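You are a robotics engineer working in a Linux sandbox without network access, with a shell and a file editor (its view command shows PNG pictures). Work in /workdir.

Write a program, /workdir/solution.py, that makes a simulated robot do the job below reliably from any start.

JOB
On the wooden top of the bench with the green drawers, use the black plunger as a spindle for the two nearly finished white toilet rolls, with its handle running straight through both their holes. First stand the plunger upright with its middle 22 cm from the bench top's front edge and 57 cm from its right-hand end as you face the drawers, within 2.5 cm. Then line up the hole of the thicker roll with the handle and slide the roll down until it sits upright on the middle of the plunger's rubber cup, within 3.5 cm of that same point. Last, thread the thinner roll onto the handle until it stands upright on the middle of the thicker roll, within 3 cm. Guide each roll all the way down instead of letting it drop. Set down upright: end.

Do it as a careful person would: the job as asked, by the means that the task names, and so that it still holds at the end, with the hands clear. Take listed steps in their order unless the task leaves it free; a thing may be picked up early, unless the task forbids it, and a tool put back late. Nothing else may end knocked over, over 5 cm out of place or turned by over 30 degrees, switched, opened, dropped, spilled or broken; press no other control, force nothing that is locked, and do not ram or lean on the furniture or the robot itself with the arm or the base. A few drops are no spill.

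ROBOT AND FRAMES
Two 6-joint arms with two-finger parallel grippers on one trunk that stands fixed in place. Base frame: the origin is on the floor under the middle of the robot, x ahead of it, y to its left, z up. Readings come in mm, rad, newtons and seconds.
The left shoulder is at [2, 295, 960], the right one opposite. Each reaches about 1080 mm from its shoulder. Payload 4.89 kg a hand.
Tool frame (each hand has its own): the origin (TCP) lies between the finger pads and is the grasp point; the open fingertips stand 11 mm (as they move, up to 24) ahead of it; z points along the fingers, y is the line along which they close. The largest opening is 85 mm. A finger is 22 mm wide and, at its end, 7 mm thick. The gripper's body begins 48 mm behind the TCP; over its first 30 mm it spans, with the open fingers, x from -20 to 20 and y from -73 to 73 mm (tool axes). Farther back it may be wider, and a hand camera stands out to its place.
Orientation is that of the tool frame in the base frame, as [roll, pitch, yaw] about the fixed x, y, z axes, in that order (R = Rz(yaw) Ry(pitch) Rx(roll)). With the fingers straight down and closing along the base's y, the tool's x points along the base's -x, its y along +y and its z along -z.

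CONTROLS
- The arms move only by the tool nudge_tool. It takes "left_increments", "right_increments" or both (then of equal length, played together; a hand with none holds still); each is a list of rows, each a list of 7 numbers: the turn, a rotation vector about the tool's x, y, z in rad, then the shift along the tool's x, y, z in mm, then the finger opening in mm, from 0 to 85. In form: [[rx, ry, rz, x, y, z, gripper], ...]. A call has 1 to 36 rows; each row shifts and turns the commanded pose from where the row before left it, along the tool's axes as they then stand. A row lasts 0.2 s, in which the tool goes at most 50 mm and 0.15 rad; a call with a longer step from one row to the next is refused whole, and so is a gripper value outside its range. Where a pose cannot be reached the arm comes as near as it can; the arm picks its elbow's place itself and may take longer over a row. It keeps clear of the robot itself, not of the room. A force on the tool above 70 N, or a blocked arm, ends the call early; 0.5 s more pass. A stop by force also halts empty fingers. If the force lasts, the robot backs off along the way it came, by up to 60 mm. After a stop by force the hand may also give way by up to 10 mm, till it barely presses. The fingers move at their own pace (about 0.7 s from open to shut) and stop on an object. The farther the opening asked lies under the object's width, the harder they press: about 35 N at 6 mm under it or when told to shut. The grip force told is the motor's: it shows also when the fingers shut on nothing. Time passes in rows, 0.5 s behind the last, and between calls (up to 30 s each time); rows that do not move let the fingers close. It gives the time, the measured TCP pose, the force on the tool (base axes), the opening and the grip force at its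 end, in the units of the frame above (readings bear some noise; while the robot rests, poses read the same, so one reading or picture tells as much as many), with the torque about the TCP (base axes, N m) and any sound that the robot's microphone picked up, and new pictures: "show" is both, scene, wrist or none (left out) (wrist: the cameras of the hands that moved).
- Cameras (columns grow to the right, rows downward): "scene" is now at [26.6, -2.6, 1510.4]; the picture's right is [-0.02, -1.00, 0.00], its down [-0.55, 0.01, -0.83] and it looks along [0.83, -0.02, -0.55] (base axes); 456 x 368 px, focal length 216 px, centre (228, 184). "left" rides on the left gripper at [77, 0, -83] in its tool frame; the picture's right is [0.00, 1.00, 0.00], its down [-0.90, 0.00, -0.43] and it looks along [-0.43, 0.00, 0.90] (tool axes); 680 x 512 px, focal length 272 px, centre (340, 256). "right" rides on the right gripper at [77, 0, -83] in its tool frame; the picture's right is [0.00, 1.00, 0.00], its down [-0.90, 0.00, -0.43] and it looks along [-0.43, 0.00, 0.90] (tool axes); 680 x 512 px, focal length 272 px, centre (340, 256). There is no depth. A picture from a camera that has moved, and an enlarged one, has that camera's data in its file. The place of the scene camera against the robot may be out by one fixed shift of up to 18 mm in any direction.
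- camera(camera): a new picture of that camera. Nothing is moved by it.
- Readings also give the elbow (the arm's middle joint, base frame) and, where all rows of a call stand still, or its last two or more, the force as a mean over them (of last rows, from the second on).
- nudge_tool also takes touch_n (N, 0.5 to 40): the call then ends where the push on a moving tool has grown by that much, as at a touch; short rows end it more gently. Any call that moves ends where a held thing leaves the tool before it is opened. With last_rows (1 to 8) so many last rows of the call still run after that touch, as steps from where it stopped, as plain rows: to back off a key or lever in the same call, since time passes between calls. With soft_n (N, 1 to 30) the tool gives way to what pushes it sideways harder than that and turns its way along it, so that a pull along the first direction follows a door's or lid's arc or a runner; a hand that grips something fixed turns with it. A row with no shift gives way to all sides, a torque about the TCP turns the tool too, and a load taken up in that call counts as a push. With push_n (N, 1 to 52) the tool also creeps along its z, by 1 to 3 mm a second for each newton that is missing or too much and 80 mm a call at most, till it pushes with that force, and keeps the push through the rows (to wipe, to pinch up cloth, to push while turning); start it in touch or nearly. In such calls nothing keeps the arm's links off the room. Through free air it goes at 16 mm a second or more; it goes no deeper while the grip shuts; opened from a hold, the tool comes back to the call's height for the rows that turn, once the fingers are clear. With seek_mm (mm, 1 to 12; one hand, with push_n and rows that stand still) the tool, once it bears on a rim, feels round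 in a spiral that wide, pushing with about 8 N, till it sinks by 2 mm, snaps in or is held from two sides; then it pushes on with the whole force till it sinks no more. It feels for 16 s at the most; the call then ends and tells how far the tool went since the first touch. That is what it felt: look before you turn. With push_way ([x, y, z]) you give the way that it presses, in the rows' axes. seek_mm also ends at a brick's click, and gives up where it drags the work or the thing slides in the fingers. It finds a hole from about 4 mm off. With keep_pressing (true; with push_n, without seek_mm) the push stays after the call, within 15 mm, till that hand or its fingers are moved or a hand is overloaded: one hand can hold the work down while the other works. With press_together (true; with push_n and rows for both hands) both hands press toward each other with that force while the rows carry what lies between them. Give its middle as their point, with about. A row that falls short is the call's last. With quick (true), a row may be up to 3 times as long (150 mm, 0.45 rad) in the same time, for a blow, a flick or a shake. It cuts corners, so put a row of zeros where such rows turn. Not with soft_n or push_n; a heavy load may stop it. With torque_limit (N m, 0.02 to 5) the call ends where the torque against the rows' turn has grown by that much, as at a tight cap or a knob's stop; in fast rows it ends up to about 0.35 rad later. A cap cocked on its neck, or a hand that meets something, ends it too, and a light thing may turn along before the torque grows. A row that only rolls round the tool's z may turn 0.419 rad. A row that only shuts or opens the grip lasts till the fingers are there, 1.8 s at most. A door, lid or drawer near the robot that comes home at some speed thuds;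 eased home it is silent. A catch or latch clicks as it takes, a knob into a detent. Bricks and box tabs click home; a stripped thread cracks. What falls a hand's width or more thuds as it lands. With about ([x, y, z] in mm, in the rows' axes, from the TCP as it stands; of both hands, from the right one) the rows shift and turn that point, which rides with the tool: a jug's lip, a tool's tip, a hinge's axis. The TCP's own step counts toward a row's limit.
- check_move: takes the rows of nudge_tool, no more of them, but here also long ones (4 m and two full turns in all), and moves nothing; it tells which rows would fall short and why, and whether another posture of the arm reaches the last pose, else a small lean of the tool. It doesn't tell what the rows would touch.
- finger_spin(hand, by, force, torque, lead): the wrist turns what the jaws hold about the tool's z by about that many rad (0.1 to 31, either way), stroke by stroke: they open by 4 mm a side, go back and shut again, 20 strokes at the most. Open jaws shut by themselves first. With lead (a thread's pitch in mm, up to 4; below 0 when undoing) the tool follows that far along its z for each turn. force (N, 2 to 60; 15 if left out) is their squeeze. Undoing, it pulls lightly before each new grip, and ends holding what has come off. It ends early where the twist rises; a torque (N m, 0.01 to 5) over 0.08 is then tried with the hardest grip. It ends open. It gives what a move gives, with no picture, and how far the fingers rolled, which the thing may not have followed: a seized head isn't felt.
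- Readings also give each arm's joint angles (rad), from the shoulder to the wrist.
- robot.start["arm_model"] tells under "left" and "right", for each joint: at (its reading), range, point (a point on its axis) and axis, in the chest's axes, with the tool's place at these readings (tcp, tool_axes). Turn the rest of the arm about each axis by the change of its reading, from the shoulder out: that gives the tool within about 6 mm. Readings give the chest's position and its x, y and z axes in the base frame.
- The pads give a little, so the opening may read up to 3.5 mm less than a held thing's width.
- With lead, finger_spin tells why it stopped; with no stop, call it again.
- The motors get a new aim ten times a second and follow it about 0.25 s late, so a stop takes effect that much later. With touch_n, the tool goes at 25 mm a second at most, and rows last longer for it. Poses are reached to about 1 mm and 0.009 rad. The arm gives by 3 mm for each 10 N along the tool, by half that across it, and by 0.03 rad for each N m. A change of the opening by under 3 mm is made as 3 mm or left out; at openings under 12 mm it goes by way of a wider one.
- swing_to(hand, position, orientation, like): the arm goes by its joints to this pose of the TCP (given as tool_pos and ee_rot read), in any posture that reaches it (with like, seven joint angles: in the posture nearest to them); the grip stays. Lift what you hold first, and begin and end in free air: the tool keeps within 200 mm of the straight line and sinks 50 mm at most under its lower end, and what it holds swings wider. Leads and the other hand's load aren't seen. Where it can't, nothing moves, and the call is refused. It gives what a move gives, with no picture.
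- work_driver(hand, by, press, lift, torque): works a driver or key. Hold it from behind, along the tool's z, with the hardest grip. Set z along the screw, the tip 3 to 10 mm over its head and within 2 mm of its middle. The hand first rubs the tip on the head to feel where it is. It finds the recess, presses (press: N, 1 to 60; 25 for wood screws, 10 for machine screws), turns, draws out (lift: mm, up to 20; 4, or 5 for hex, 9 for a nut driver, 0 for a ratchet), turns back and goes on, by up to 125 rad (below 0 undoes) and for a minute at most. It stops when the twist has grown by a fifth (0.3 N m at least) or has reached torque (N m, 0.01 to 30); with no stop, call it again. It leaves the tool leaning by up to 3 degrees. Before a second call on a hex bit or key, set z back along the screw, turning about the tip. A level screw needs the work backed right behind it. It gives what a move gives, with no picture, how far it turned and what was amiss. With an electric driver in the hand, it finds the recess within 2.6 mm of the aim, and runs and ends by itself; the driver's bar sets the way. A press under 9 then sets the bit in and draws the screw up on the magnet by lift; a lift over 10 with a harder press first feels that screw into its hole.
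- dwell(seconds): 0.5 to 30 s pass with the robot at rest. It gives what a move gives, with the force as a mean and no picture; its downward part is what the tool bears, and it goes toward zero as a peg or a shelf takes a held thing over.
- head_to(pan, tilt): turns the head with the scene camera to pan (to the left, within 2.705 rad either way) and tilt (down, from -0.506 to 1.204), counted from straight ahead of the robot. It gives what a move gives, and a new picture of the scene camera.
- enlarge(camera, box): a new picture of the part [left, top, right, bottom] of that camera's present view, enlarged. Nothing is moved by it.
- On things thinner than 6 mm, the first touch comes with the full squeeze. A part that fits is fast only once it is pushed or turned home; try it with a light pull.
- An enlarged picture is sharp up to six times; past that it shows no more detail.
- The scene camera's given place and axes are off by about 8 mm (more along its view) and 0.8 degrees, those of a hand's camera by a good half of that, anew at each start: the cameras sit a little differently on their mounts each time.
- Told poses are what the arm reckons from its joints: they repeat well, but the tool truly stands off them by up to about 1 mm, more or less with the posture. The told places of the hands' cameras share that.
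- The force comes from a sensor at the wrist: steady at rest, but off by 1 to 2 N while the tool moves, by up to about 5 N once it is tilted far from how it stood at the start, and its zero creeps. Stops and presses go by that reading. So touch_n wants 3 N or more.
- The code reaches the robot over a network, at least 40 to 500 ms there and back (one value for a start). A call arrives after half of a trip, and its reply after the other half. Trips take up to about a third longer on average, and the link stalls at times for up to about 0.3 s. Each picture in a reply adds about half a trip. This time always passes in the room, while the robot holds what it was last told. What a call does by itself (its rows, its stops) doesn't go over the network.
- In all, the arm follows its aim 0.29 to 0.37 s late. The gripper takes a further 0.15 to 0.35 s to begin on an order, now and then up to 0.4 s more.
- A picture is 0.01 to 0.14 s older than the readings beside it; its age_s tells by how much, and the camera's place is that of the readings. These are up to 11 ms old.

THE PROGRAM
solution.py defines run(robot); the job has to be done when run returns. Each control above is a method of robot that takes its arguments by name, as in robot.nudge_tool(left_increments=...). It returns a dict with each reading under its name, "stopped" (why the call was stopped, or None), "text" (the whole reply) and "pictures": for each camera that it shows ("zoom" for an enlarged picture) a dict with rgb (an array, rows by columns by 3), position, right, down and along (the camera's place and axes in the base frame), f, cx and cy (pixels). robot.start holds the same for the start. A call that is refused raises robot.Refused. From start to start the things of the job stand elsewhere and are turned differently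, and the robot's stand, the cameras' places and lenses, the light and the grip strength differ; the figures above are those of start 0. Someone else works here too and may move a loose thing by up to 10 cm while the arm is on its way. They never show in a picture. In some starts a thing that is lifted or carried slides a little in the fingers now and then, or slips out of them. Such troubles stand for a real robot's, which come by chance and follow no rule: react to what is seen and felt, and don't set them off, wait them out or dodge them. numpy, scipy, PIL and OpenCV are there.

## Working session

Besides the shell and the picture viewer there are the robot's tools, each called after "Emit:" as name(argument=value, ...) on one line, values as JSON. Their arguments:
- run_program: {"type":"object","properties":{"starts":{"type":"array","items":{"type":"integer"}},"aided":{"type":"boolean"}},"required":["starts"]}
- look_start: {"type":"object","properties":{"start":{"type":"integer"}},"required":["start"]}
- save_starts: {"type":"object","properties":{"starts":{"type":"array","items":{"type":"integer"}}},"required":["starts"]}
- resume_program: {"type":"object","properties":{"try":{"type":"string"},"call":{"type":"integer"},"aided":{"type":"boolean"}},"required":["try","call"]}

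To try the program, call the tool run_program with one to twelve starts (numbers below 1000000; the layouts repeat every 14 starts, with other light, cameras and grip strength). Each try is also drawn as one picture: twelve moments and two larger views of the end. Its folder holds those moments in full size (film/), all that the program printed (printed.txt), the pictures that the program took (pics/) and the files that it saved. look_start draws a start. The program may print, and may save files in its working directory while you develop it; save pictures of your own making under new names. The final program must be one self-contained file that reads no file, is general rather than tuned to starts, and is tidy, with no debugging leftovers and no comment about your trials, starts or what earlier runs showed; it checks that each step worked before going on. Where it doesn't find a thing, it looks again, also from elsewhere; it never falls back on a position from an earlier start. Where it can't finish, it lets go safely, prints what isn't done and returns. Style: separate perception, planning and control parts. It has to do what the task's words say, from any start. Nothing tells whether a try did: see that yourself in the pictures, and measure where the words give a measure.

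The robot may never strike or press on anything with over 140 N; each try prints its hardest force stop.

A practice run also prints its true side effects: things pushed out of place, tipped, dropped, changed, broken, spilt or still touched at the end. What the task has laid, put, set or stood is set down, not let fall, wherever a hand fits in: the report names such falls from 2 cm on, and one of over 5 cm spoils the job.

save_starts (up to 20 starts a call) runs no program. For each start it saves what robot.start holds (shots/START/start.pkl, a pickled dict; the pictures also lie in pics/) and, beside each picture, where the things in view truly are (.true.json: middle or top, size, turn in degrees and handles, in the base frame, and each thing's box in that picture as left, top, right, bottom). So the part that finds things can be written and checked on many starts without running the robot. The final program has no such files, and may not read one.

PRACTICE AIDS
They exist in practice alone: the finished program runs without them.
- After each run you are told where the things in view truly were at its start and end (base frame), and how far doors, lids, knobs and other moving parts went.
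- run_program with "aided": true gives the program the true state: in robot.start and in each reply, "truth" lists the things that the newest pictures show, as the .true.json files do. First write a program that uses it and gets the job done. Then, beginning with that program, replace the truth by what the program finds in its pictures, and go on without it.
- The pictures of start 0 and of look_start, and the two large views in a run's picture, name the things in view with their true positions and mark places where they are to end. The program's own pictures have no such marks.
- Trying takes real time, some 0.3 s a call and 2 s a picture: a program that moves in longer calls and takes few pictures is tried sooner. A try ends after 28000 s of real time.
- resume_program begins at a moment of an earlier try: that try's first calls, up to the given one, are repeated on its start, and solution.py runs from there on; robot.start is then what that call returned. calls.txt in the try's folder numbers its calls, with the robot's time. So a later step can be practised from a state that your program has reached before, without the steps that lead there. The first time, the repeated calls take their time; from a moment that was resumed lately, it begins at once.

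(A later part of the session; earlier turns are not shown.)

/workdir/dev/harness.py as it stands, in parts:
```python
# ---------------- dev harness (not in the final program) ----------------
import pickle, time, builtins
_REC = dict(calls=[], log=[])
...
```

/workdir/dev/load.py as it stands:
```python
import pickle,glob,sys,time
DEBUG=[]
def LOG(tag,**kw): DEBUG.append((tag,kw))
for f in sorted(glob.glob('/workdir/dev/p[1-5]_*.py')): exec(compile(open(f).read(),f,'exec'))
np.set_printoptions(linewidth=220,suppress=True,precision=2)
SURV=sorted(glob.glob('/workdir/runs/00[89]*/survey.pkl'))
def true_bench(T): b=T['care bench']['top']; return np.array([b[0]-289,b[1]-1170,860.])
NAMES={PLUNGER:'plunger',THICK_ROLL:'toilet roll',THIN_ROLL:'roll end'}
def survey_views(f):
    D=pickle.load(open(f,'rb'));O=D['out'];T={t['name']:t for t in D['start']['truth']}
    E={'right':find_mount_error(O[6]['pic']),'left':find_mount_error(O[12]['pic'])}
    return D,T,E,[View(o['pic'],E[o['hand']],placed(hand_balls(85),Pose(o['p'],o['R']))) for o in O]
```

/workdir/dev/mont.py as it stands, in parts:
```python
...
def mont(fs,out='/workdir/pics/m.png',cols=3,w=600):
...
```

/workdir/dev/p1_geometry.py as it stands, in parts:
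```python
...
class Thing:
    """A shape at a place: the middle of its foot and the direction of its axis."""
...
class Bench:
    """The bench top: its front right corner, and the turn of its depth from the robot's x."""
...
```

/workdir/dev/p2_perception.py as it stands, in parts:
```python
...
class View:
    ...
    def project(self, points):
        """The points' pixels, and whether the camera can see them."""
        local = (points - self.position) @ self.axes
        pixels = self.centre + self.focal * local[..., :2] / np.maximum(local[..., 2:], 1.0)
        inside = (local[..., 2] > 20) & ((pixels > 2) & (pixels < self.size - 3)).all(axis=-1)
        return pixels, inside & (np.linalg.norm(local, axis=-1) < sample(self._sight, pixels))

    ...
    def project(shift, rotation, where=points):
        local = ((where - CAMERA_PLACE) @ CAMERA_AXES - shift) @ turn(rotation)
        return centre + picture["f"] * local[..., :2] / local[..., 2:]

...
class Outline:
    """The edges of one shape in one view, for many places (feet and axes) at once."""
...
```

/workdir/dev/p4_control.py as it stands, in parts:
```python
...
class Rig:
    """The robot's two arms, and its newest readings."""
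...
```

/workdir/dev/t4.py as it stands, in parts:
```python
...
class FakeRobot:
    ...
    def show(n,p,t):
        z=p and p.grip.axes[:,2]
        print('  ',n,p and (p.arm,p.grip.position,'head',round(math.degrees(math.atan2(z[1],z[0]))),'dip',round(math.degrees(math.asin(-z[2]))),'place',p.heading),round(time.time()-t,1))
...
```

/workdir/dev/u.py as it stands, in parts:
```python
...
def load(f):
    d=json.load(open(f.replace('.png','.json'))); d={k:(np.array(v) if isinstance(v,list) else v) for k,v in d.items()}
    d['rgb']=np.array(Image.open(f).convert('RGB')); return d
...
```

```bash
cd /workdir; head -150 runs/010_start0/log.txt | cut -c1-150 | grep -v 'rows' ; grep -n 'rows' runs/010_start0/log.txt | sed -n 12,34p | cut -c1-150; tail -1 runs/010_start0/log.txt
```

```text
[21s #12] search  {'shape': 'plunger', 'lying': False, 'finds': [((0.66), (0.77)), ((0.29), (0.28)), ((0.31), (0.35)), ((0.28), (0.29))]}
[21s #12] seat thicker roll [ 722.7  269.  1020.2] lean 0.0 ERR [ 16.7 532.  111.2] tilt 0 {'match': 0.24, 'white': 0.0}
[21s #12] search  {'shape': 'thicker roll', 'lying': False, 'finds': [((0.67), (0.73)), ((0.17), (0.45)), ((0.33), (0.47)), ((0.13), (0.38))]}
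[21s #12] seat thinner roll [ 713.7  264.  1112. ] lean 0.0 ERR [ 49.7 304.  202. ] tilt 0 {'match': 0.35, 'white': 0.0}
[21s #12] search  {'shape': 'thinner roll', 'lying': False, 'finds': [((0.65), (0.64)), ((0.16), (0.45)), ((0.14), (0.34)), ((0.22), (0.19))]}
[36s #18] search  {'shape': 'plunger', 'lying': False, 'finds': [((0.68), (0.78)), ((0.39), (0.47)), ((0.31), (0.3)), ((0.28), (0.28))]}
[36s #18] seat thicker roll [ 720.1  269.5 1017.8] lean 0.0 ERR [ 14.1 532.5 108.8] tilt 0 {'match': 0.24, 'white': 0.0}
[36s #18] search  {'shape': 'thicker roll', 'lying': False, 'finds': [((0.69), (0.65)), ((0.15), (0.52)), ((0.3), (0.36)), ((0.19), (0.37))]}
[36s #18] seat thinner roll [ 714.3  263.5 1112.8] lean 0.0 ERR [ 50.3 303.5 202.8] tilt 0 {'match': 0.38, 'white': 0.0}
[36s #18] search  {'shape': 'thinner roll', 'lying': False, 'finds': [((0.64), (0.55)), ((0.15), (0.43)), ((0.15), (0.44)), ((0.13), (0.39))]}
[36s #18] >>> Standing the plunger on its spot.
[47s #21] confirm plunger [ 717.4  256.4 1075. ] lean 0.0 ERR [-3.6  0.4  0. ] tilt 0 {'match': 0.57, 'colour': 0.22}
[49s #23] confirm plunger [ 715.5  256.1 1075. ] lean 0.0 ERR [-5.5  0.1  0. ] tilt 0 {'match': 0.58, 'colour': 0.24}
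[51s #25] confirm plunger [ 716.7  256.4 1075. ] lean 0.0 ERR [-4.3  0.4  0. ] tilt 0 {'match': 0.58, 'colour': 0.27}
[53s #27] confirm plunger [ 717.8  256.4 1075. ] lean 0.0 ERR [-3.2  0.4  0. ] tilt 0 {'match': 0.58, 'colour': 0.29}
[54s #29] confirm plunger [ 717.4  256.4 1075. ] lean 0.0 ERR [-3.6  0.4  0. ] tilt 0 {'match': 0.57, 'colour': 0.31}
[63s #34] held plunger [ 800.6   -2.4 1128.7] lean 0.9 ERR [-1.4 -1.4 -1.3] tilt 0 {'match': 0.49}
[65s #37] held plunger [ 7.9830e+02 -8.0000e-01  1.1464e+03] lean 0.8 ERR [-0.7 -1.8 16.4] tilt 1 {'match': 0.5}
[68s #40] held plunger [ 7.972e+02 -9.000e-01  1.097e+03] lean 1.2 ERR [-0.8 -1.9 -2. ] tilt 1 {'match': 0.51}
[70s #43] held plunger [7.9830e+02 7.0000e-01 1.0961e+03] lean 1.0 ERR [-1.7 -2.3 -2.9] tilt 0 {'match': 0.5}
[72s #46] held plunger [ 798.6    2.6 1098.1] lean 0.7 ERR [-0.4  1.6 -0.9] tilt 1 {'match': 0.52}
[75s #49] held plunger [7.9840e+02 4.0000e-01 1.1279e+03] lean 0.3 ERR [-0.6  1.4  6.9] tilt 2 {'match': 0.52}
[81s #52] held plunger [7.988e+02 5.000e-01 1.074e+03] lean 0.6 ERR [-0.2  1.5 -3. ] tilt 2 {'match': 0.56}
[101s #62] search  {'shape': 'plunger', 'lying': False, 'finds': [((0.66), (0.74)), ((0.35), (0.34)), ((0.26), (0.27)), ((0.25), (0.26))]}
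[101s #62] seat thicker roll [ 784.     3.5 1036.3] lean 0.0 ERR [ 78.  266.5 127.3] tilt 0 {'match': 0.17, 'white': 0.0}
[101s #62] search  {'shape': 'thicker roll', 'lying': False, 'finds': [((0.68), (0.71)), ((0.16), (0.43)), ((0.34), (0.45)), ((0.15), (0.4))]}
[101s #62] seat thinner roll [ 793.7    3.5 1118.3] lean 0.0 ERR [129.7  43.5 208.3] tilt 0 {'match': 0.28, 'white': 0.0}
[101s #62] search  {'shape': 'thinner roll', 'lying': False, 'finds': [((0.66), (0.63)), ((0.15), (0.31)), ((0.3), (0.33)), ((0.21), (0.31))]}
[116s #68] search  {'shape': 'plunger', 'lying': False, 'finds': [((0.68), (0.71)), ((0.36), (0.37)), ((0.31), (0.35)), ((0.29), (0.33))]}
[116s #68] seat thicker roll [ 784.3    3.8 1036.2] lean 0.0 ERR [ 78.3 266.8 127.2] tilt 0 {'match': 0.19, 'white': 0.0}
[116s #68] search  {'shape': 'thicker roll', 'lying': False, 'finds': [((0.69), (0.64)), ((0.16), (0.44)), ((0.14), (0.39)), ((0.26), (0.32))]}
[116s #68] seat thinner roll [ 793.6    3.3 1125.2] lean 0.0 ERR [129.6  43.3 215.2] tilt 0 {'match': 0.28, 'white': 0.0}
[116s #68] search  {'shape': 'thinner roll', 'lying': False, 'finds': [((0.63), (0.52)), ((0.14), (0.42)), ((0.15), (0.42)), ((0.25), (0.4))]}
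[116s #68] >>> Threading the thicker roll.
[126s #71] confirm thicker roll [ 706.2 -263.1  909. ] lean 0.0 ERR [ 0.2 -0.1  0. ] tilt 0 {'match': 0.6, 'colour': 0.49}
[128s #73] confirm thicker roll [ 703.9 -261.6  909. ] lean 0.0 ERR [-2.1  1.4  0. ] tilt 0 {'match': 0.59, 'colour': 0.4}
[130s #75] confirm thicker roll [ 704.7 -262.   909. ] lean 0.0 ERR [-1.3  1.   0. ] tilt 0 {'match': 0.58, 'colour': 0.4}
[132s #77] confirm thicker roll [ 707.  -263.5  909. ] lean 0.0 ERR [ 1.  -0.5  0. ] tilt 0 {'match': 0.55, 'colour': 0.42}
[134s #79] confirm thicker roll [ 707.7 -263.9  909. ] lean 0.0 ERR [ 1.7 -0.9  0. ] tilt 0 {'match': 0.51, 'colour': 0.35}
[138s #82] confirm plunger [ 796.6  -10.7 1075. ] lean 0.0 ERR [ 0.6 -0.7  0. ] tilt 0 {'match': 0.53, 'colour': 0.42}
[151s #87] held thicker roll [ 795.5  -11.6 1372.8] lean 1.8 ERR [ 0.5 -1.6  1.8] tilt 0 {'match': 0.38}
[151s #87] confirm plunger [ 795.6   -9.2 1075. ] lean 0.0 ERR [-0.4  0.8  0. ] tilt 0 {'match': 0.53, 'colour': 0.49}
[153s #90] held thicker roll [ 798.3   -9.1 1371. ] lean 2.1 ERR [ 2.3 -2.1  0. ] tilt 2 {'match': 0.39}
[153s #90] confirm plunger [ 795.7   -9.5 1075. ] lean 0.0 ERR [-0.3  0.5  0. ] tilt 0 {'match': 0.52, 'colour': 0.49}
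[155s #93] held thicker roll [ 794.5   -9.6 1370.5] lean 1.2 ERR [ 2.5 -2.6 -0.5] tilt 1 {'match': 0.39}
[155s #93] confirm plunger [ 796.    -9.2 1075. ] lean 0.0 ERR [0.  0.8 0. ] tilt 0 {'match': 0.52, 'colour': 0.5}
[161s #96] held thicker roll [ 794.9  -10.  1298.7] lean 0.7 ERR [ 1.9 -3.  -0.3] tilt 1 {'match': 0.45}
[161s #96] confirm plunger [ 795.7   -9.5 1075. ] lean 0.0 ERR [-0.3  0.5  0. ] tilt 0 {'match': 0.52, 'colour': 0.49}
[164s #99] held thicker roll [ 794.    -9.4 1158.5] lean 2.3 ERR [ 1.  -2.4 -0.5] tilt 1 {'match': 0.47}
[164s #99] confirm plunger [ 796.4   -9.5 1075. ] lean 0.0 ERR [0.4 0.5 0. ] tilt 0 {'match': 0.51, 'colour': 0.5}
[166s #102] held thicker roll [ 796.3  -10.5 1158.7] lean 0.5 ERR [ 1.3 -3.5 -0.3] tilt 1 {'match': 0.46}
[166s #102] confirm plunger [ 796.    -9.5 1075. ] lean 0.0 ERR [0.  0.5 0. ] tilt 0 {'match': 0.51, 'colour': 0.5}
[170s #105] held thicker roll [ 796.1   -9.9 1064.2] lean 0.3 ERR [ 1.1 -2.9 -0.8] tilt 1 {'match': 0.47}
[170s #105] confirm plunger [ 795.7   -9.1 1075. ] lean 0.0 ERR [-0.3  0.9  0. ] tilt 0 {'match': 0.53, 'colour': 0.56}
[176s #108] held thicker roll [ 796.5  -10.7 1024.8] lean 0.9 ERR [ 1.5 -2.7 -0.2] tilt 1 {'match': 0.52}
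[176s #108] confirm plunger [ 795.8   -9.5 1075. ] lean 0.0 ERR [-1.2  0.5  0. ] tilt 0 {'match': 0.52, 'colour': 0.58}
[195s #118] search  {'shape': 'plunger', 'lying': False, 'finds': [((0.53), (0.66)), ((0.29), (0.26)), ((0.27), (0.26)), ((0.24), (0.25))]}
[195s #118] seat thicker roll [ 793.7   -5.7 1023.8] lean 0.0 ERR [-0.3  1.3 -1.2] tilt 0 {'match': 0.61, 'white': 0.93}
[195s #118] seat thinner roll [ 794.     3.  1123.3] lean 0.0 ERR [130.   43.  213.3] tilt 0 {'match': 0.34, 'white': 0.0}
[195s #118] search  {'shape': 'thinner roll', 'lying': False, 'finds': [((0.65), (0.63)), ((0.12), (0.38)), ((0.16), (0.38)), ((0.26), (0.31))]}
[209s #124] search  {'shape': 'plunger', 'lying': False, 'finds': [((0.61), (0.67)), ((0.32), (0.35)), ((0.31), (0.34)), ((0.27), (0.3))]}
[209s #124] seat thicker roll [ 793.6   -5.9 1023.8] lean 0.0 ERR [-0.4  1.1 -1.2] tilt 0 {'match': 0.61, 'white': 0.87}
[209s #124] seat thinner roll [ 793.     3.5 1117.5] lean 0.0 ERR [129.   43.5 207.5] tilt 0 {'match': 0.32, 'white': 0.0}
[209s #124] search  {'shape': 'thinner roll', 'lying': False, 'finds': [((0.63), (0.51)), ((0.14), (0.45)), ((0.14), (0.42)), ((0.25), (0.4))]}
[209s #124] >>> Threading the thinner roll.
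[220s #127] confirm thinner roll [664.1 -39.8 910. ] lean 0.0 ERR [0.1 0.2 0. ] tilt 0 {'match': 0.75, 'colour': 0.45}
[222s #129] confirm thinner roll [663.7 -39.8 910. ] lean 0.0 ERR [-0.3  0.2  0. ] tilt 0 {'match': 0.74, 'colour': 0.49}
[224s #131] confirm thinner roll [663.4 -39.8 910. ] lean 0.0 ERR [-0.6  0.2  0. ] tilt 0 {'match': 0.73, 'colour': 0.52}
[226s #133] confirm thinner roll [663.9 -39.8 910. ] lean 0.0 ERR [-0.1  0.2  0. ] tilt 0 {'match': 0.59, 'colour': 0.54}
[228s #135] confirm thinner roll [664.5 -39.5 910. ] lean 0.0 ERR [0.5 0.5 0. ] tilt 0 {'match': 0.67, 'colour': 0.39}
[233s #138] confirm plunger [ 796.6  -11.5 1075. ] lean 0.0 ERR [-0.4 -1.5  0. ] tilt 0 {'match': 0.42, 'colour': 0.11}
[242s #142] held thinner roll [ 796.3  -11.6 1371.4] lean 1.1 ERR [ 0.3 -2.6 -0.6] tilt 0 {'match': 0.46}
[242s #142] confirm plunger [ 795.5   -9.6 1075. ] lean 0.0 ERR [-1.5  0.4  0. ] tilt 0 {'match': 0.45, 'colour': 0.29}
[244s #145] held thinner roll [ 795.3   -9.5 1371.6] lean 1.5 ERR [ 0.3 -2.5 -0.4] tilt 1 {'match': 0.48}
[244s #145] confirm plunger [ 795.2   -9.2 1075. ] lean 0.0 ERR [-1.8  0.8  0. ] tilt 0 {'match': 0.45, 'colour': 0.29}
23:[47s #20]     left rows 8 -> [ 636.  258. 1237.] gap 85.1 0.1N f [0.4, 2.4, 3.9]  
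25:[49s #22]     left rows 4 -> [ 658.  256. 1194.] gap 85.1 0.0N f [0.3, 2.6, 4.1]  
27:[51s #24]     left rows 4 -> [ 676.  256. 1160.] gap 85.1 0.1N f [0.3, 2.3, 4.5]  
29:[53s #26]     left rows 4 -> [ 694.  256. 1129.] gap 85.1 0.0N f [0.4, 3.0, 4.9]  
31:[54s #28]     left rows 4 -> [ 718.  256. 1090.] gap 85.1 0.1N f [0.4, 2.6, 4.7]  
33:[56s #30]     left rows 1 -> [ 718.  256. 1090.] gap 18.2 34.6N f [0.1, 3.1, 5.0]  
34:[58s #31]     left rows 5 -> [ 718.  256. 1145.] gap 17.9 34.9N f [1.0, 2.7, 0.8]  
35:[63s #32]     left rows 18 -> [ 798.   -0. 1144.] gap 17.9 34.7N f [1.5, 3.5, 0.9]  
37:[65s #35]     left rows 2 -> [ 796.    2. 1145.] gap 17.9 35.0N f [1.7, 2.7, 1.4]  
39:[68s #38]     left rows 3 -> [ 795.    2. 1113.] gap 17.9 35.4N f [1.3, 2.8, 1.4]  
41:[70s #41]     left rows 2 -> [ 796.    4. 1114.] gap 17.9 34.6N f [1.6, 2.7, 1.2]  
43:[72s #44]     left rows 2 -> [ 796.    3. 1114.] gap 17.9 34.3N f [1.3, 2.7, 1.3]  
45:[75s #47]     left rows 3 -> [7.950e+02 1.000e+00 1.136e+03] gap 17.9 34.9N f [1.5, 3.1, 0.8]  
47:[81s #50]     left rows 31 -> [7.960e+02 1.000e+00 1.092e+03] gap 17.9 35.1N f [2.1, 2.9, 2.0] touch stopped in row 25 (left hand): the force on th
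49:[84s #53]     left rows 1 -> [7.960e+02 1.000e+00 1.092e+03] gap 84.7 0.0N f [1.9, 3.1, 4.4]  
50:[87s #54]     left rows 12 -> [ 716.   25. 1240.] gap 84.7 0.1N f [1.6, 2.7, 4.1]  
51:[91s #55]     right rows 17 -> [ 552. -169. 1310.] gap 85.1 0.0N f [0.0, 0.3, -0.6]  
52:[94s #57]     right rows 12 -> [ 551. -470. 1310.] gap 85.1 0.1N f [0.2, 0.3, -0.9]  
53:[98s #59]     left rows 12 -> [ 528.  131. 1310.] gap 84.7 0.1N f [0.3, 0.0, 0.2]  
54:[101s #61]     left rows 12 -> [ 553.  430. 1311.] gap 84.7 0.2N f [0.4, -0.2, -0.3]  
60:[107s #63]     right rows 14 -> [ 739. -170. 1230.] gap 85.1 0.0N f [-0.2, -0.7, -0.1]  
61:[110s #65]     right rows 10 -> [ 656. -400. 1230.] gap 85.1 0.1N f [-0.2, 0.4, -0.8]  
62:[113s #67]     right rows 10 -> [ 487. -369. 1280.] gap 85.1 0.0N f [0.3, 0.0, 1.7]  
cpu 133
```

```bash
cd /workdir; sed -i 's/^import pickle, time, builtins/import pickle, time, builtins\nnp.set_printoptions(suppress=True)/' dev/harness.py; sed -n 150,175p runs/010_start0/log.txt | cut -c1-150; cat > dev/rec.py <<'E'
from load import *
import json,os,mont
from PIL import Image
class Rec:
    """replay of a recorded dev run"""
    def __init__(s,d):
        s.d='/workdir/runs/'+d; s.R=pickle.load(open(s.d+'/rec.pkl','rb')); s.calls=s.R['calls']; s.log=s.R['log']
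        class FR:
            start=s.R['start']; Refused=Exception
        s.rig=Rig(FR)
        for n,a in s.rig.arms.items(): a.mount_error=s.R['errors'][n]
        s.bench=Bench(*s.R['bench'])
    def goto(s,n):
        s.rig.readings=s.R['start']
        for name,kw,r in s.calls[:n]:
            if 'left_tool_pos' in r: s.rig.readings=r
    def pic(s,n):
        name,kw,r=s.calls[n-1]; cam=list(r['pictures'])[0]
        p=dict(r['pictures'][cam]); p['rgb']=np.array(Image.open(f'{s.d}/pics/{n:03d}_{cam}.png').convert('RGB')); return cam,p
    def view(s,n):
        s.goto(n); cam,p=s.pic(n); v=s.rig.view(cam,p); v.rgb=p['rgb']; v.cam=cam; return v
    def truth(s,n,shape):
        for name,kw,r in s.calls[:n][::-1]:
            for t in r.get('truth') or []:
                if t['name']==NAMES[shape]: return t
    def logged(s,n,tag=None):
        return [Thing({x.name:x for x in NAMES}[kw['thing'][0]],kw['thing'][1],kw['thing'][2]) for k,t,kw in s.log if k==n and 'thing' in kw and tag in(None,t)]
def draw(v,things,scale=2):
    im=cv2.resize(v.rgb,None,fx=scale,fy=scale,interpolation=cv2.INTER_CUBIC)
    for th in things:
        o=Outline(th.shape,v,th.foot[None],th.axis[None]); px,seen=v.project(o.points[0])
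        for p,s_,va in zip(px,seen,o.valid[0]):
            if va and abs(p).max()<3000: cv2.circle(im,tuple(int(x) for x in (p+.5)*scale),1 if scale<3 else 2,(0,255,0) if s_ else (255,0,0),-1)
    return im
E
cat > dev/show.py <<'E'
from rec import *
# show.py run cols width n1 n2 ... : pictures of these calls with the next logged fits
r=Rec(sys.argv[1]); ims=[]
for n in map(int,sys.argv[4:]):
    v=r.view(n); th=r.logged(n) or r.logged(n+1); im=draw(v,th); cv2.putText(im,str(n),(10,40),0,1.3,(255,0,0),3); ims.append(im)
mont.mont(ims,cols=int(sys.argv[2]),w=int(sys.argv[3]))
E
cd dev; python3 show.py 010_start0 3 660 33 34 37 86 87 141 142 153 154
```

```text
[249s #146]     right rows 19 -> [ 795.   -7. 1324.] gap 36.1 14.7N f [0.6, -0.2, 3.0] touch 
[249s #148] held thinner roll [ 797.    -9.7 1300.3] lean 1.4 ERR [ 0.  -2.7 -0.7] tilt 1 {'match': 0.51}
[249s #148] confirm plunger [ 795.2   -9.2 1075. ] lean 0.0 ERR [-0.8  0.8  0. ] tilt 0 {'match': 0.46, 'colour': 0.29}
[252s #149]     right rows 10 -> [ 796.   -8. 1188.] gap 36.1 14.9N f [0.9, -0.1, 2.6]  
[252s #151] held thinner roll [ 796.6  -10.4 1164. ] lean 1.1 ERR [-0.4 -2.4 -1. ] tilt 1 {'match': 0.5}
[252s #151] confirm plunger [ 795.6   -9.2 1075. ] lean 0.0 ERR [-0.4  0.8  0. ] tilt 0 {'match': 0.36, 'colour': 0.3}
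[259s #152]     right rows 25 -> [ 795.   -7. 1142.] gap 36.1 15.3N f [1.2, -0.4, 4.5] touch 
[259s #154] held thinner roll [ 795.5   -9.9 1118.6] lean 0.8 ERR [-0.5 -2.9 -0.4] tilt 0 {'match': 0.48}
[259s #154] confirm plunger [7.926e+02 8.000e-01 1.075e+03] lean 0.0 ERR [-3.4 10.8  0. ] tilt 0 {'match': 0.3, 'colour': 0.22}
[259s #154] >>> Setback: the plunger is no longer where it was.
[261s #155]     left rows 1 -> [ 738.  151. 1338.] gap 84.7 0.0N f [2.8, 3.0, 1.6]  
[265s #156]     right rows 17 -> [ 795.   -7. 1395.] gap 36.1 15.0N f [1.3, 0.0, 2.1]  
[268s #157]     right rows 12 -> [ 748. -167. 1381.] gap 36.1 14.8N f [1.2, 0.7, 1.8]  
[274s #158]     right rows 25 -> [ 746. -167.  988.] gap 36.1 14.3N f [1.1, 0.3, 2.3]  
[279s #159]     right rows 22 -> [ 747. -167.  933.] gap 36.1 14.6N f [1.3, 0.4, 2.9] touch stopped in row 21 (right hand): the force on the tool chan
[281s #160]     right rows 1 -> [ 746. -167.  933.] gap 85.1 0.0N f [1.0, 0.6, 2.5]  
[282s #161]     left rows 5 -> [ 738.  151. 1390.] gap 84.7 0.1N f [2.9, 3.0, 1.8]  
[289s #162]     right rows 29 -> [ 747. -166. 1389.] gap 85.1 0.1N f [1.1, 0.6, 1.8]  
[294s #164]     right rows 11 -> [ 552. -170. 1310.] gap 85.1 0.1N f [0.4, 0.3, -0.2]  
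[297s #166]     right rows 11 -> [ 552. -469. 1309.] gap 85.1 0.1N f [0.2, 0.1, -0.5]  
[302s #168]     left rows 17 -> [ 528.  131. 1311.] gap 84.7 0.2N f [0.6, 0.3, 0.2]  
[305s #170]     left rows 12 -> [ 553.  431. 1311.] gap 84.7 0.1N f [-0.3, 0.0, -0.2]  
[305s #171] search  {'shape': 'plunger', 'lying': False, 'finds': [((0.54), (0.66)), ((0.31), (0.34)), ((0.26), (0.24)), ((0.26), (0.25))]}
[305s #171] seat thicker roll [ 793.3   -5.6 1024.1] lean 0.0 ERR [-0.7  1.4 -0.9] tilt 0 {'match': 0.62, 'white': 0.93}
[305s #171] seat thinner roll [ 797.8    1.6 1119.2] lean 0.0 ERR [ 51.8 168.6 209.2] tilt 0 {'match': 0.35, 'white': 0.0}
[305s #171] search  {'shape': 'thinner roll', 'lying': False, 'finds': [((0.68), (0.69)), ((0.12), (0.4)), ((0.14), (0.38)), ((0.31), (0.36))]}Traceback (most recent call last):
  File "/workdir/dev/show.py", line 5, in <module>
    v=r.view(n); th=r.logged(n) or r.logged(n+1); im=draw(v,th); cv2.putText(im,str(n),(10,40),0,1.3,(255,0,0),3); ims.append(im)
  File "/workdir/dev/rec.py", line 21, in view
    s.goto(n); cam,p=s.pic(n); v=s.rig.view(cam,p); v.rgb=p['rgb']; v.cam=cam; return v
                     ~~~~~^^^
  File "/workdir/dev/rec.py", line 19, in pic
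    p=dict(r['pictures'][cam]); p['rgb']=np.array(Image.open(f'{s.d}/pics/{n:03d}_{cam}.png').convert('RGB')); return cam,p
                                                  ~~~~~~~~~~^^^^^^^^^^^^^^^^^^^^^^^^^^^^^^^^^
    fp = builtins.open(filename, "rb")
FileNotFoundError: [Errno 2] No such file or directory: '/workdir/runs/010_start0/pics/033_left.png'
```

View /workdir/pics/m.png

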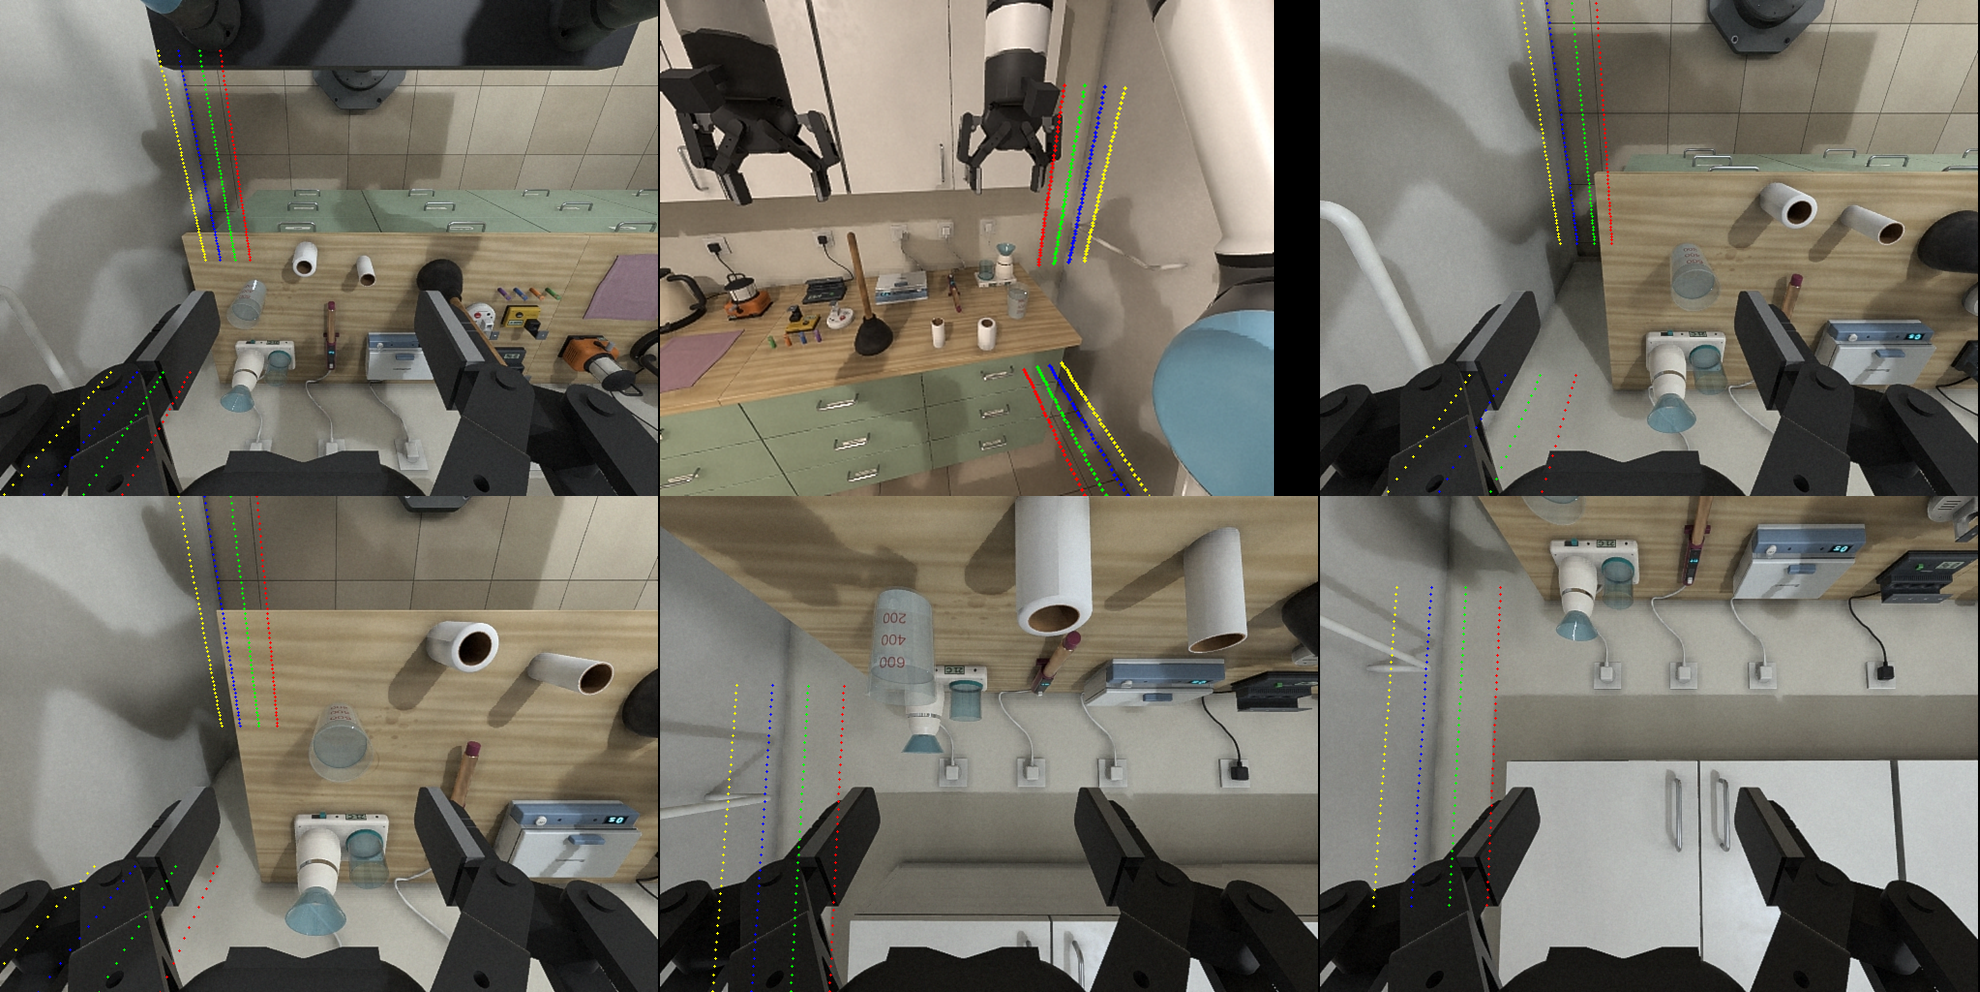

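```bash
cd /workdir; ls runs/010_start0 ; ls runs/010_start0/pics | grep png | tr '\n' ' '; head -30 runs/010_start0/calls.txt | cut -c1-120; df -h /workdir | tail -1; du -sh runs/010_start0
```

```text
calls.txt
film
film.png
log.txt
pics
printed.txt
rec.pkl
solution.py
000_left.png 000_right.png 000_scene.png 002_left.png 005_right.png 007_right.png 010_right.png 012_left.png 015_left.png 018_right.png 020_right.png 027_left.png 029_left.png 032_left.png 034_left.png 036_left.png 042_left.png 043_right.png 045_left.png 046_right.png 048_left.png 049_right.png 052_left.png 053_right.png 055_left.png 056_right.png 059_left.png 060_right.png 063_left.png 064_right.png 069_right.png 072_right.png 074_left.png 077_left.png 080_right.png 082_right.png 089_right.png 091_right.png 094_right.png 096_right.png 098_right.png 102_left.png 107_right.png 108_left.png 110_right.png 111_left.png 114_right.png 115_left.png 117_right.png 118_left.png 121_right.png 122_left.png 124_right.png 125_left.png 127_right.png 128_left.png 131_right.png 132_left.png 136_right.png 139_right.png 141_left.png 143_left.png 146_right.png 148_right.png 154_right.png 156_right.png 158_right.png 160_right.png 162_right.png 166_left.png 169_right.png 170_left.png 173_right.png 174_left.png 176_right.png 177_left.png 179_right.png 180_left.png 183_right.png 184_left.png 197_right.png 199_right.png 201_left.png 204_left.png 206_right.png 208_right.png 214_right.png 216_right.png 218_right.png 220_right.png 222_right.png 225_left.png 229_right.png 230_left.png 232_right.png 233_left.png 235_right.png 236_left.png 238_right.png 239_left.png 252_right.png 254_right.png 256_left.png 258_left.png 261_right.png 263_right.png 268_right.png 270_right.png 273_right.png 275_right.png 277_right.png 280_left.png 283_right.png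 284_left.png 286_right.png 287_left.png 290_right.png 291_left.png 293_right.png 294_left.png 296_right.png 297_left.png 309_right.png 311_right.png 314_left.png 316_left.png 318_right.png 320_right.png 326_right.png 328_right.png 330_right.png 332_right.png 334_right.png 337_left.png 340_right.png 341_left.png 343_right.png 344_left.png 347_right.png 348_left.png 350_right.png 351_left.png 363_right.png 365_right.png 367_left.png 369_left.png 371_right.png 373_right.png 379_right.png 381_right.png 383_right.png 385_right.png 387_right.png 390_left.png 393_right.png 394_left.png 396_right.png 397_left.png 399_right.png 400_left.png 403_right.png 404_left.png 406_right.png 407_left.png 419_right.png 421_right.png 423_left.png 425_left.png 427_right.png 429_right.png 435_right.png 437_right.png 439_right.png 441_right.png 443_right.png 446_left.png 449_right.png 450_left.png 452_right.png 453_left.png 455_right.png 456_left.png 458_right.png 459_left.png 471_right.png 473_right.png 475_left.png 477_left.png 480_right.png 482_right.png 487_right.png 489_right.png 491_right.png 493_right.png 495_right.png 498_left.png 501_right.png 502_left.png 504_right.png 505_left.png 508_right.png 509_left.png 511_right.png 512_left.png 514_right.png 515_left.png 526_right.png 529_right.png 531_left.png 533_left.png 535_right.png 537_right.png 542_right.png 544_right.png 546_right.png 548_right.png 550_right.png 553_left.png 557_right.png 558_left.png 569_right.png 571_right.png 573_left.png 575_left.png 578_right.png 580_right.png 585_left.png 587_left.png 589_left.png 591_left.png 593_left.png 596_right.png 600_left.png 601_right.png 603_left.png 604_right.png 606_left.png 607_right.png 609_left.png 610_right.png 613_left.png 614_right.png 625_right.png 627_left.png 629_left.png 631_right.png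 633_right.png 639_right.png 641_right.png 643_right.png 645_right.png 647_right.png 650_left.png 654_right.png 655_left.png 657_right.png 658_left.png 660_right.png 661_left.png 663_right.png 664_left.png 676_right.png 678_right.png 680_left.png 682_left.png 684_right.png 686_right.png 691_right.png 693_right.png 695_right.png 697_right.png 699_right.png 702_left.png 706_right.png 707_left.png 709_right.png 710_left.png 712_right.png 713_left.png 715_right.png 716_left.png 727_right.png 729_right.png 731_left.png 733_left.png 735_right.png 738_right.png 743_right.png 745_right.png 747_right.png 749_right.png 751_right.png 754_left.png 757_right.png 758_left.png 760_right.png 761_left.png 763_right.png 764_left.png 766_right.png 767_left.png 779_right.png 781_right.png 783_left.png 785_left.png 787_right.png 789_right.png 1 3.5 s nudge_tool
2 3.6 s camera
3 7.2 s nudge_tool
4 7.3 s camera
5 11.0 s nudge_tool
6 11.1 s camera
7 14.3 s nudge_tool
8 14.5 s camera
9 17.9 s nudge_tool
10 18.0 s camera
11 21.3 s nudge_tool
12 21.4 s camera
13 27.4 s nudge_tool
14 27.5 s camera
15 30.4 s nudge_tool
16 30.5 s camera
17 33.4 s nudge_tool
18 36.2 s nudge_tool
19 44.9 s nudge_tool
20 47.2 s nudge_tool
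21 47.4 s camera
22 49.1 s nudge_tool
23 49.2 s camera
24 50.9 s nudge_tool
25 51.0 s camera
26 52.7 s nudge_tool
27 52.8 s camera
28 54.5 s nudge_tool
29 54.6 s camera
30 56.5 s nudge_tool
/dev/vda        252G  1.9G   80G   3% /
144M	runs/010_start0
```

```bash
cd /workdir/dev; python3 - <<'E'
s=open('rec.py').read()
s=s.replace("p['rgb']=np.array(Image.open(f'{s.d}/pics/{n:03d}_{cam}.png').convert('RGB'))","p['rgb']=np.array(Image.open(s.files[n]).convert('RGB'))")
s=s.replace("        s.bench=Bench(*s.R['bench'])","""        s.bench=Bench(*s.R['bench'])
        fs=sorted((f for f in glob.glob(s.d+'/pics/*.png') if not os.path.basename(f).startswith('000_')),key=lambda f:int(os.path.basename(f).split('_')[0]))
        s.files=dict(zip([i+1 for i,c in enumerate(s.calls) if c[2]['pictures']],fs))""")
open('rec.py','w').write(s)
E
python3 show.py 010_start0 3 660 33 34 37 86 87 141 142 153 154
```

```text
(no output)
```

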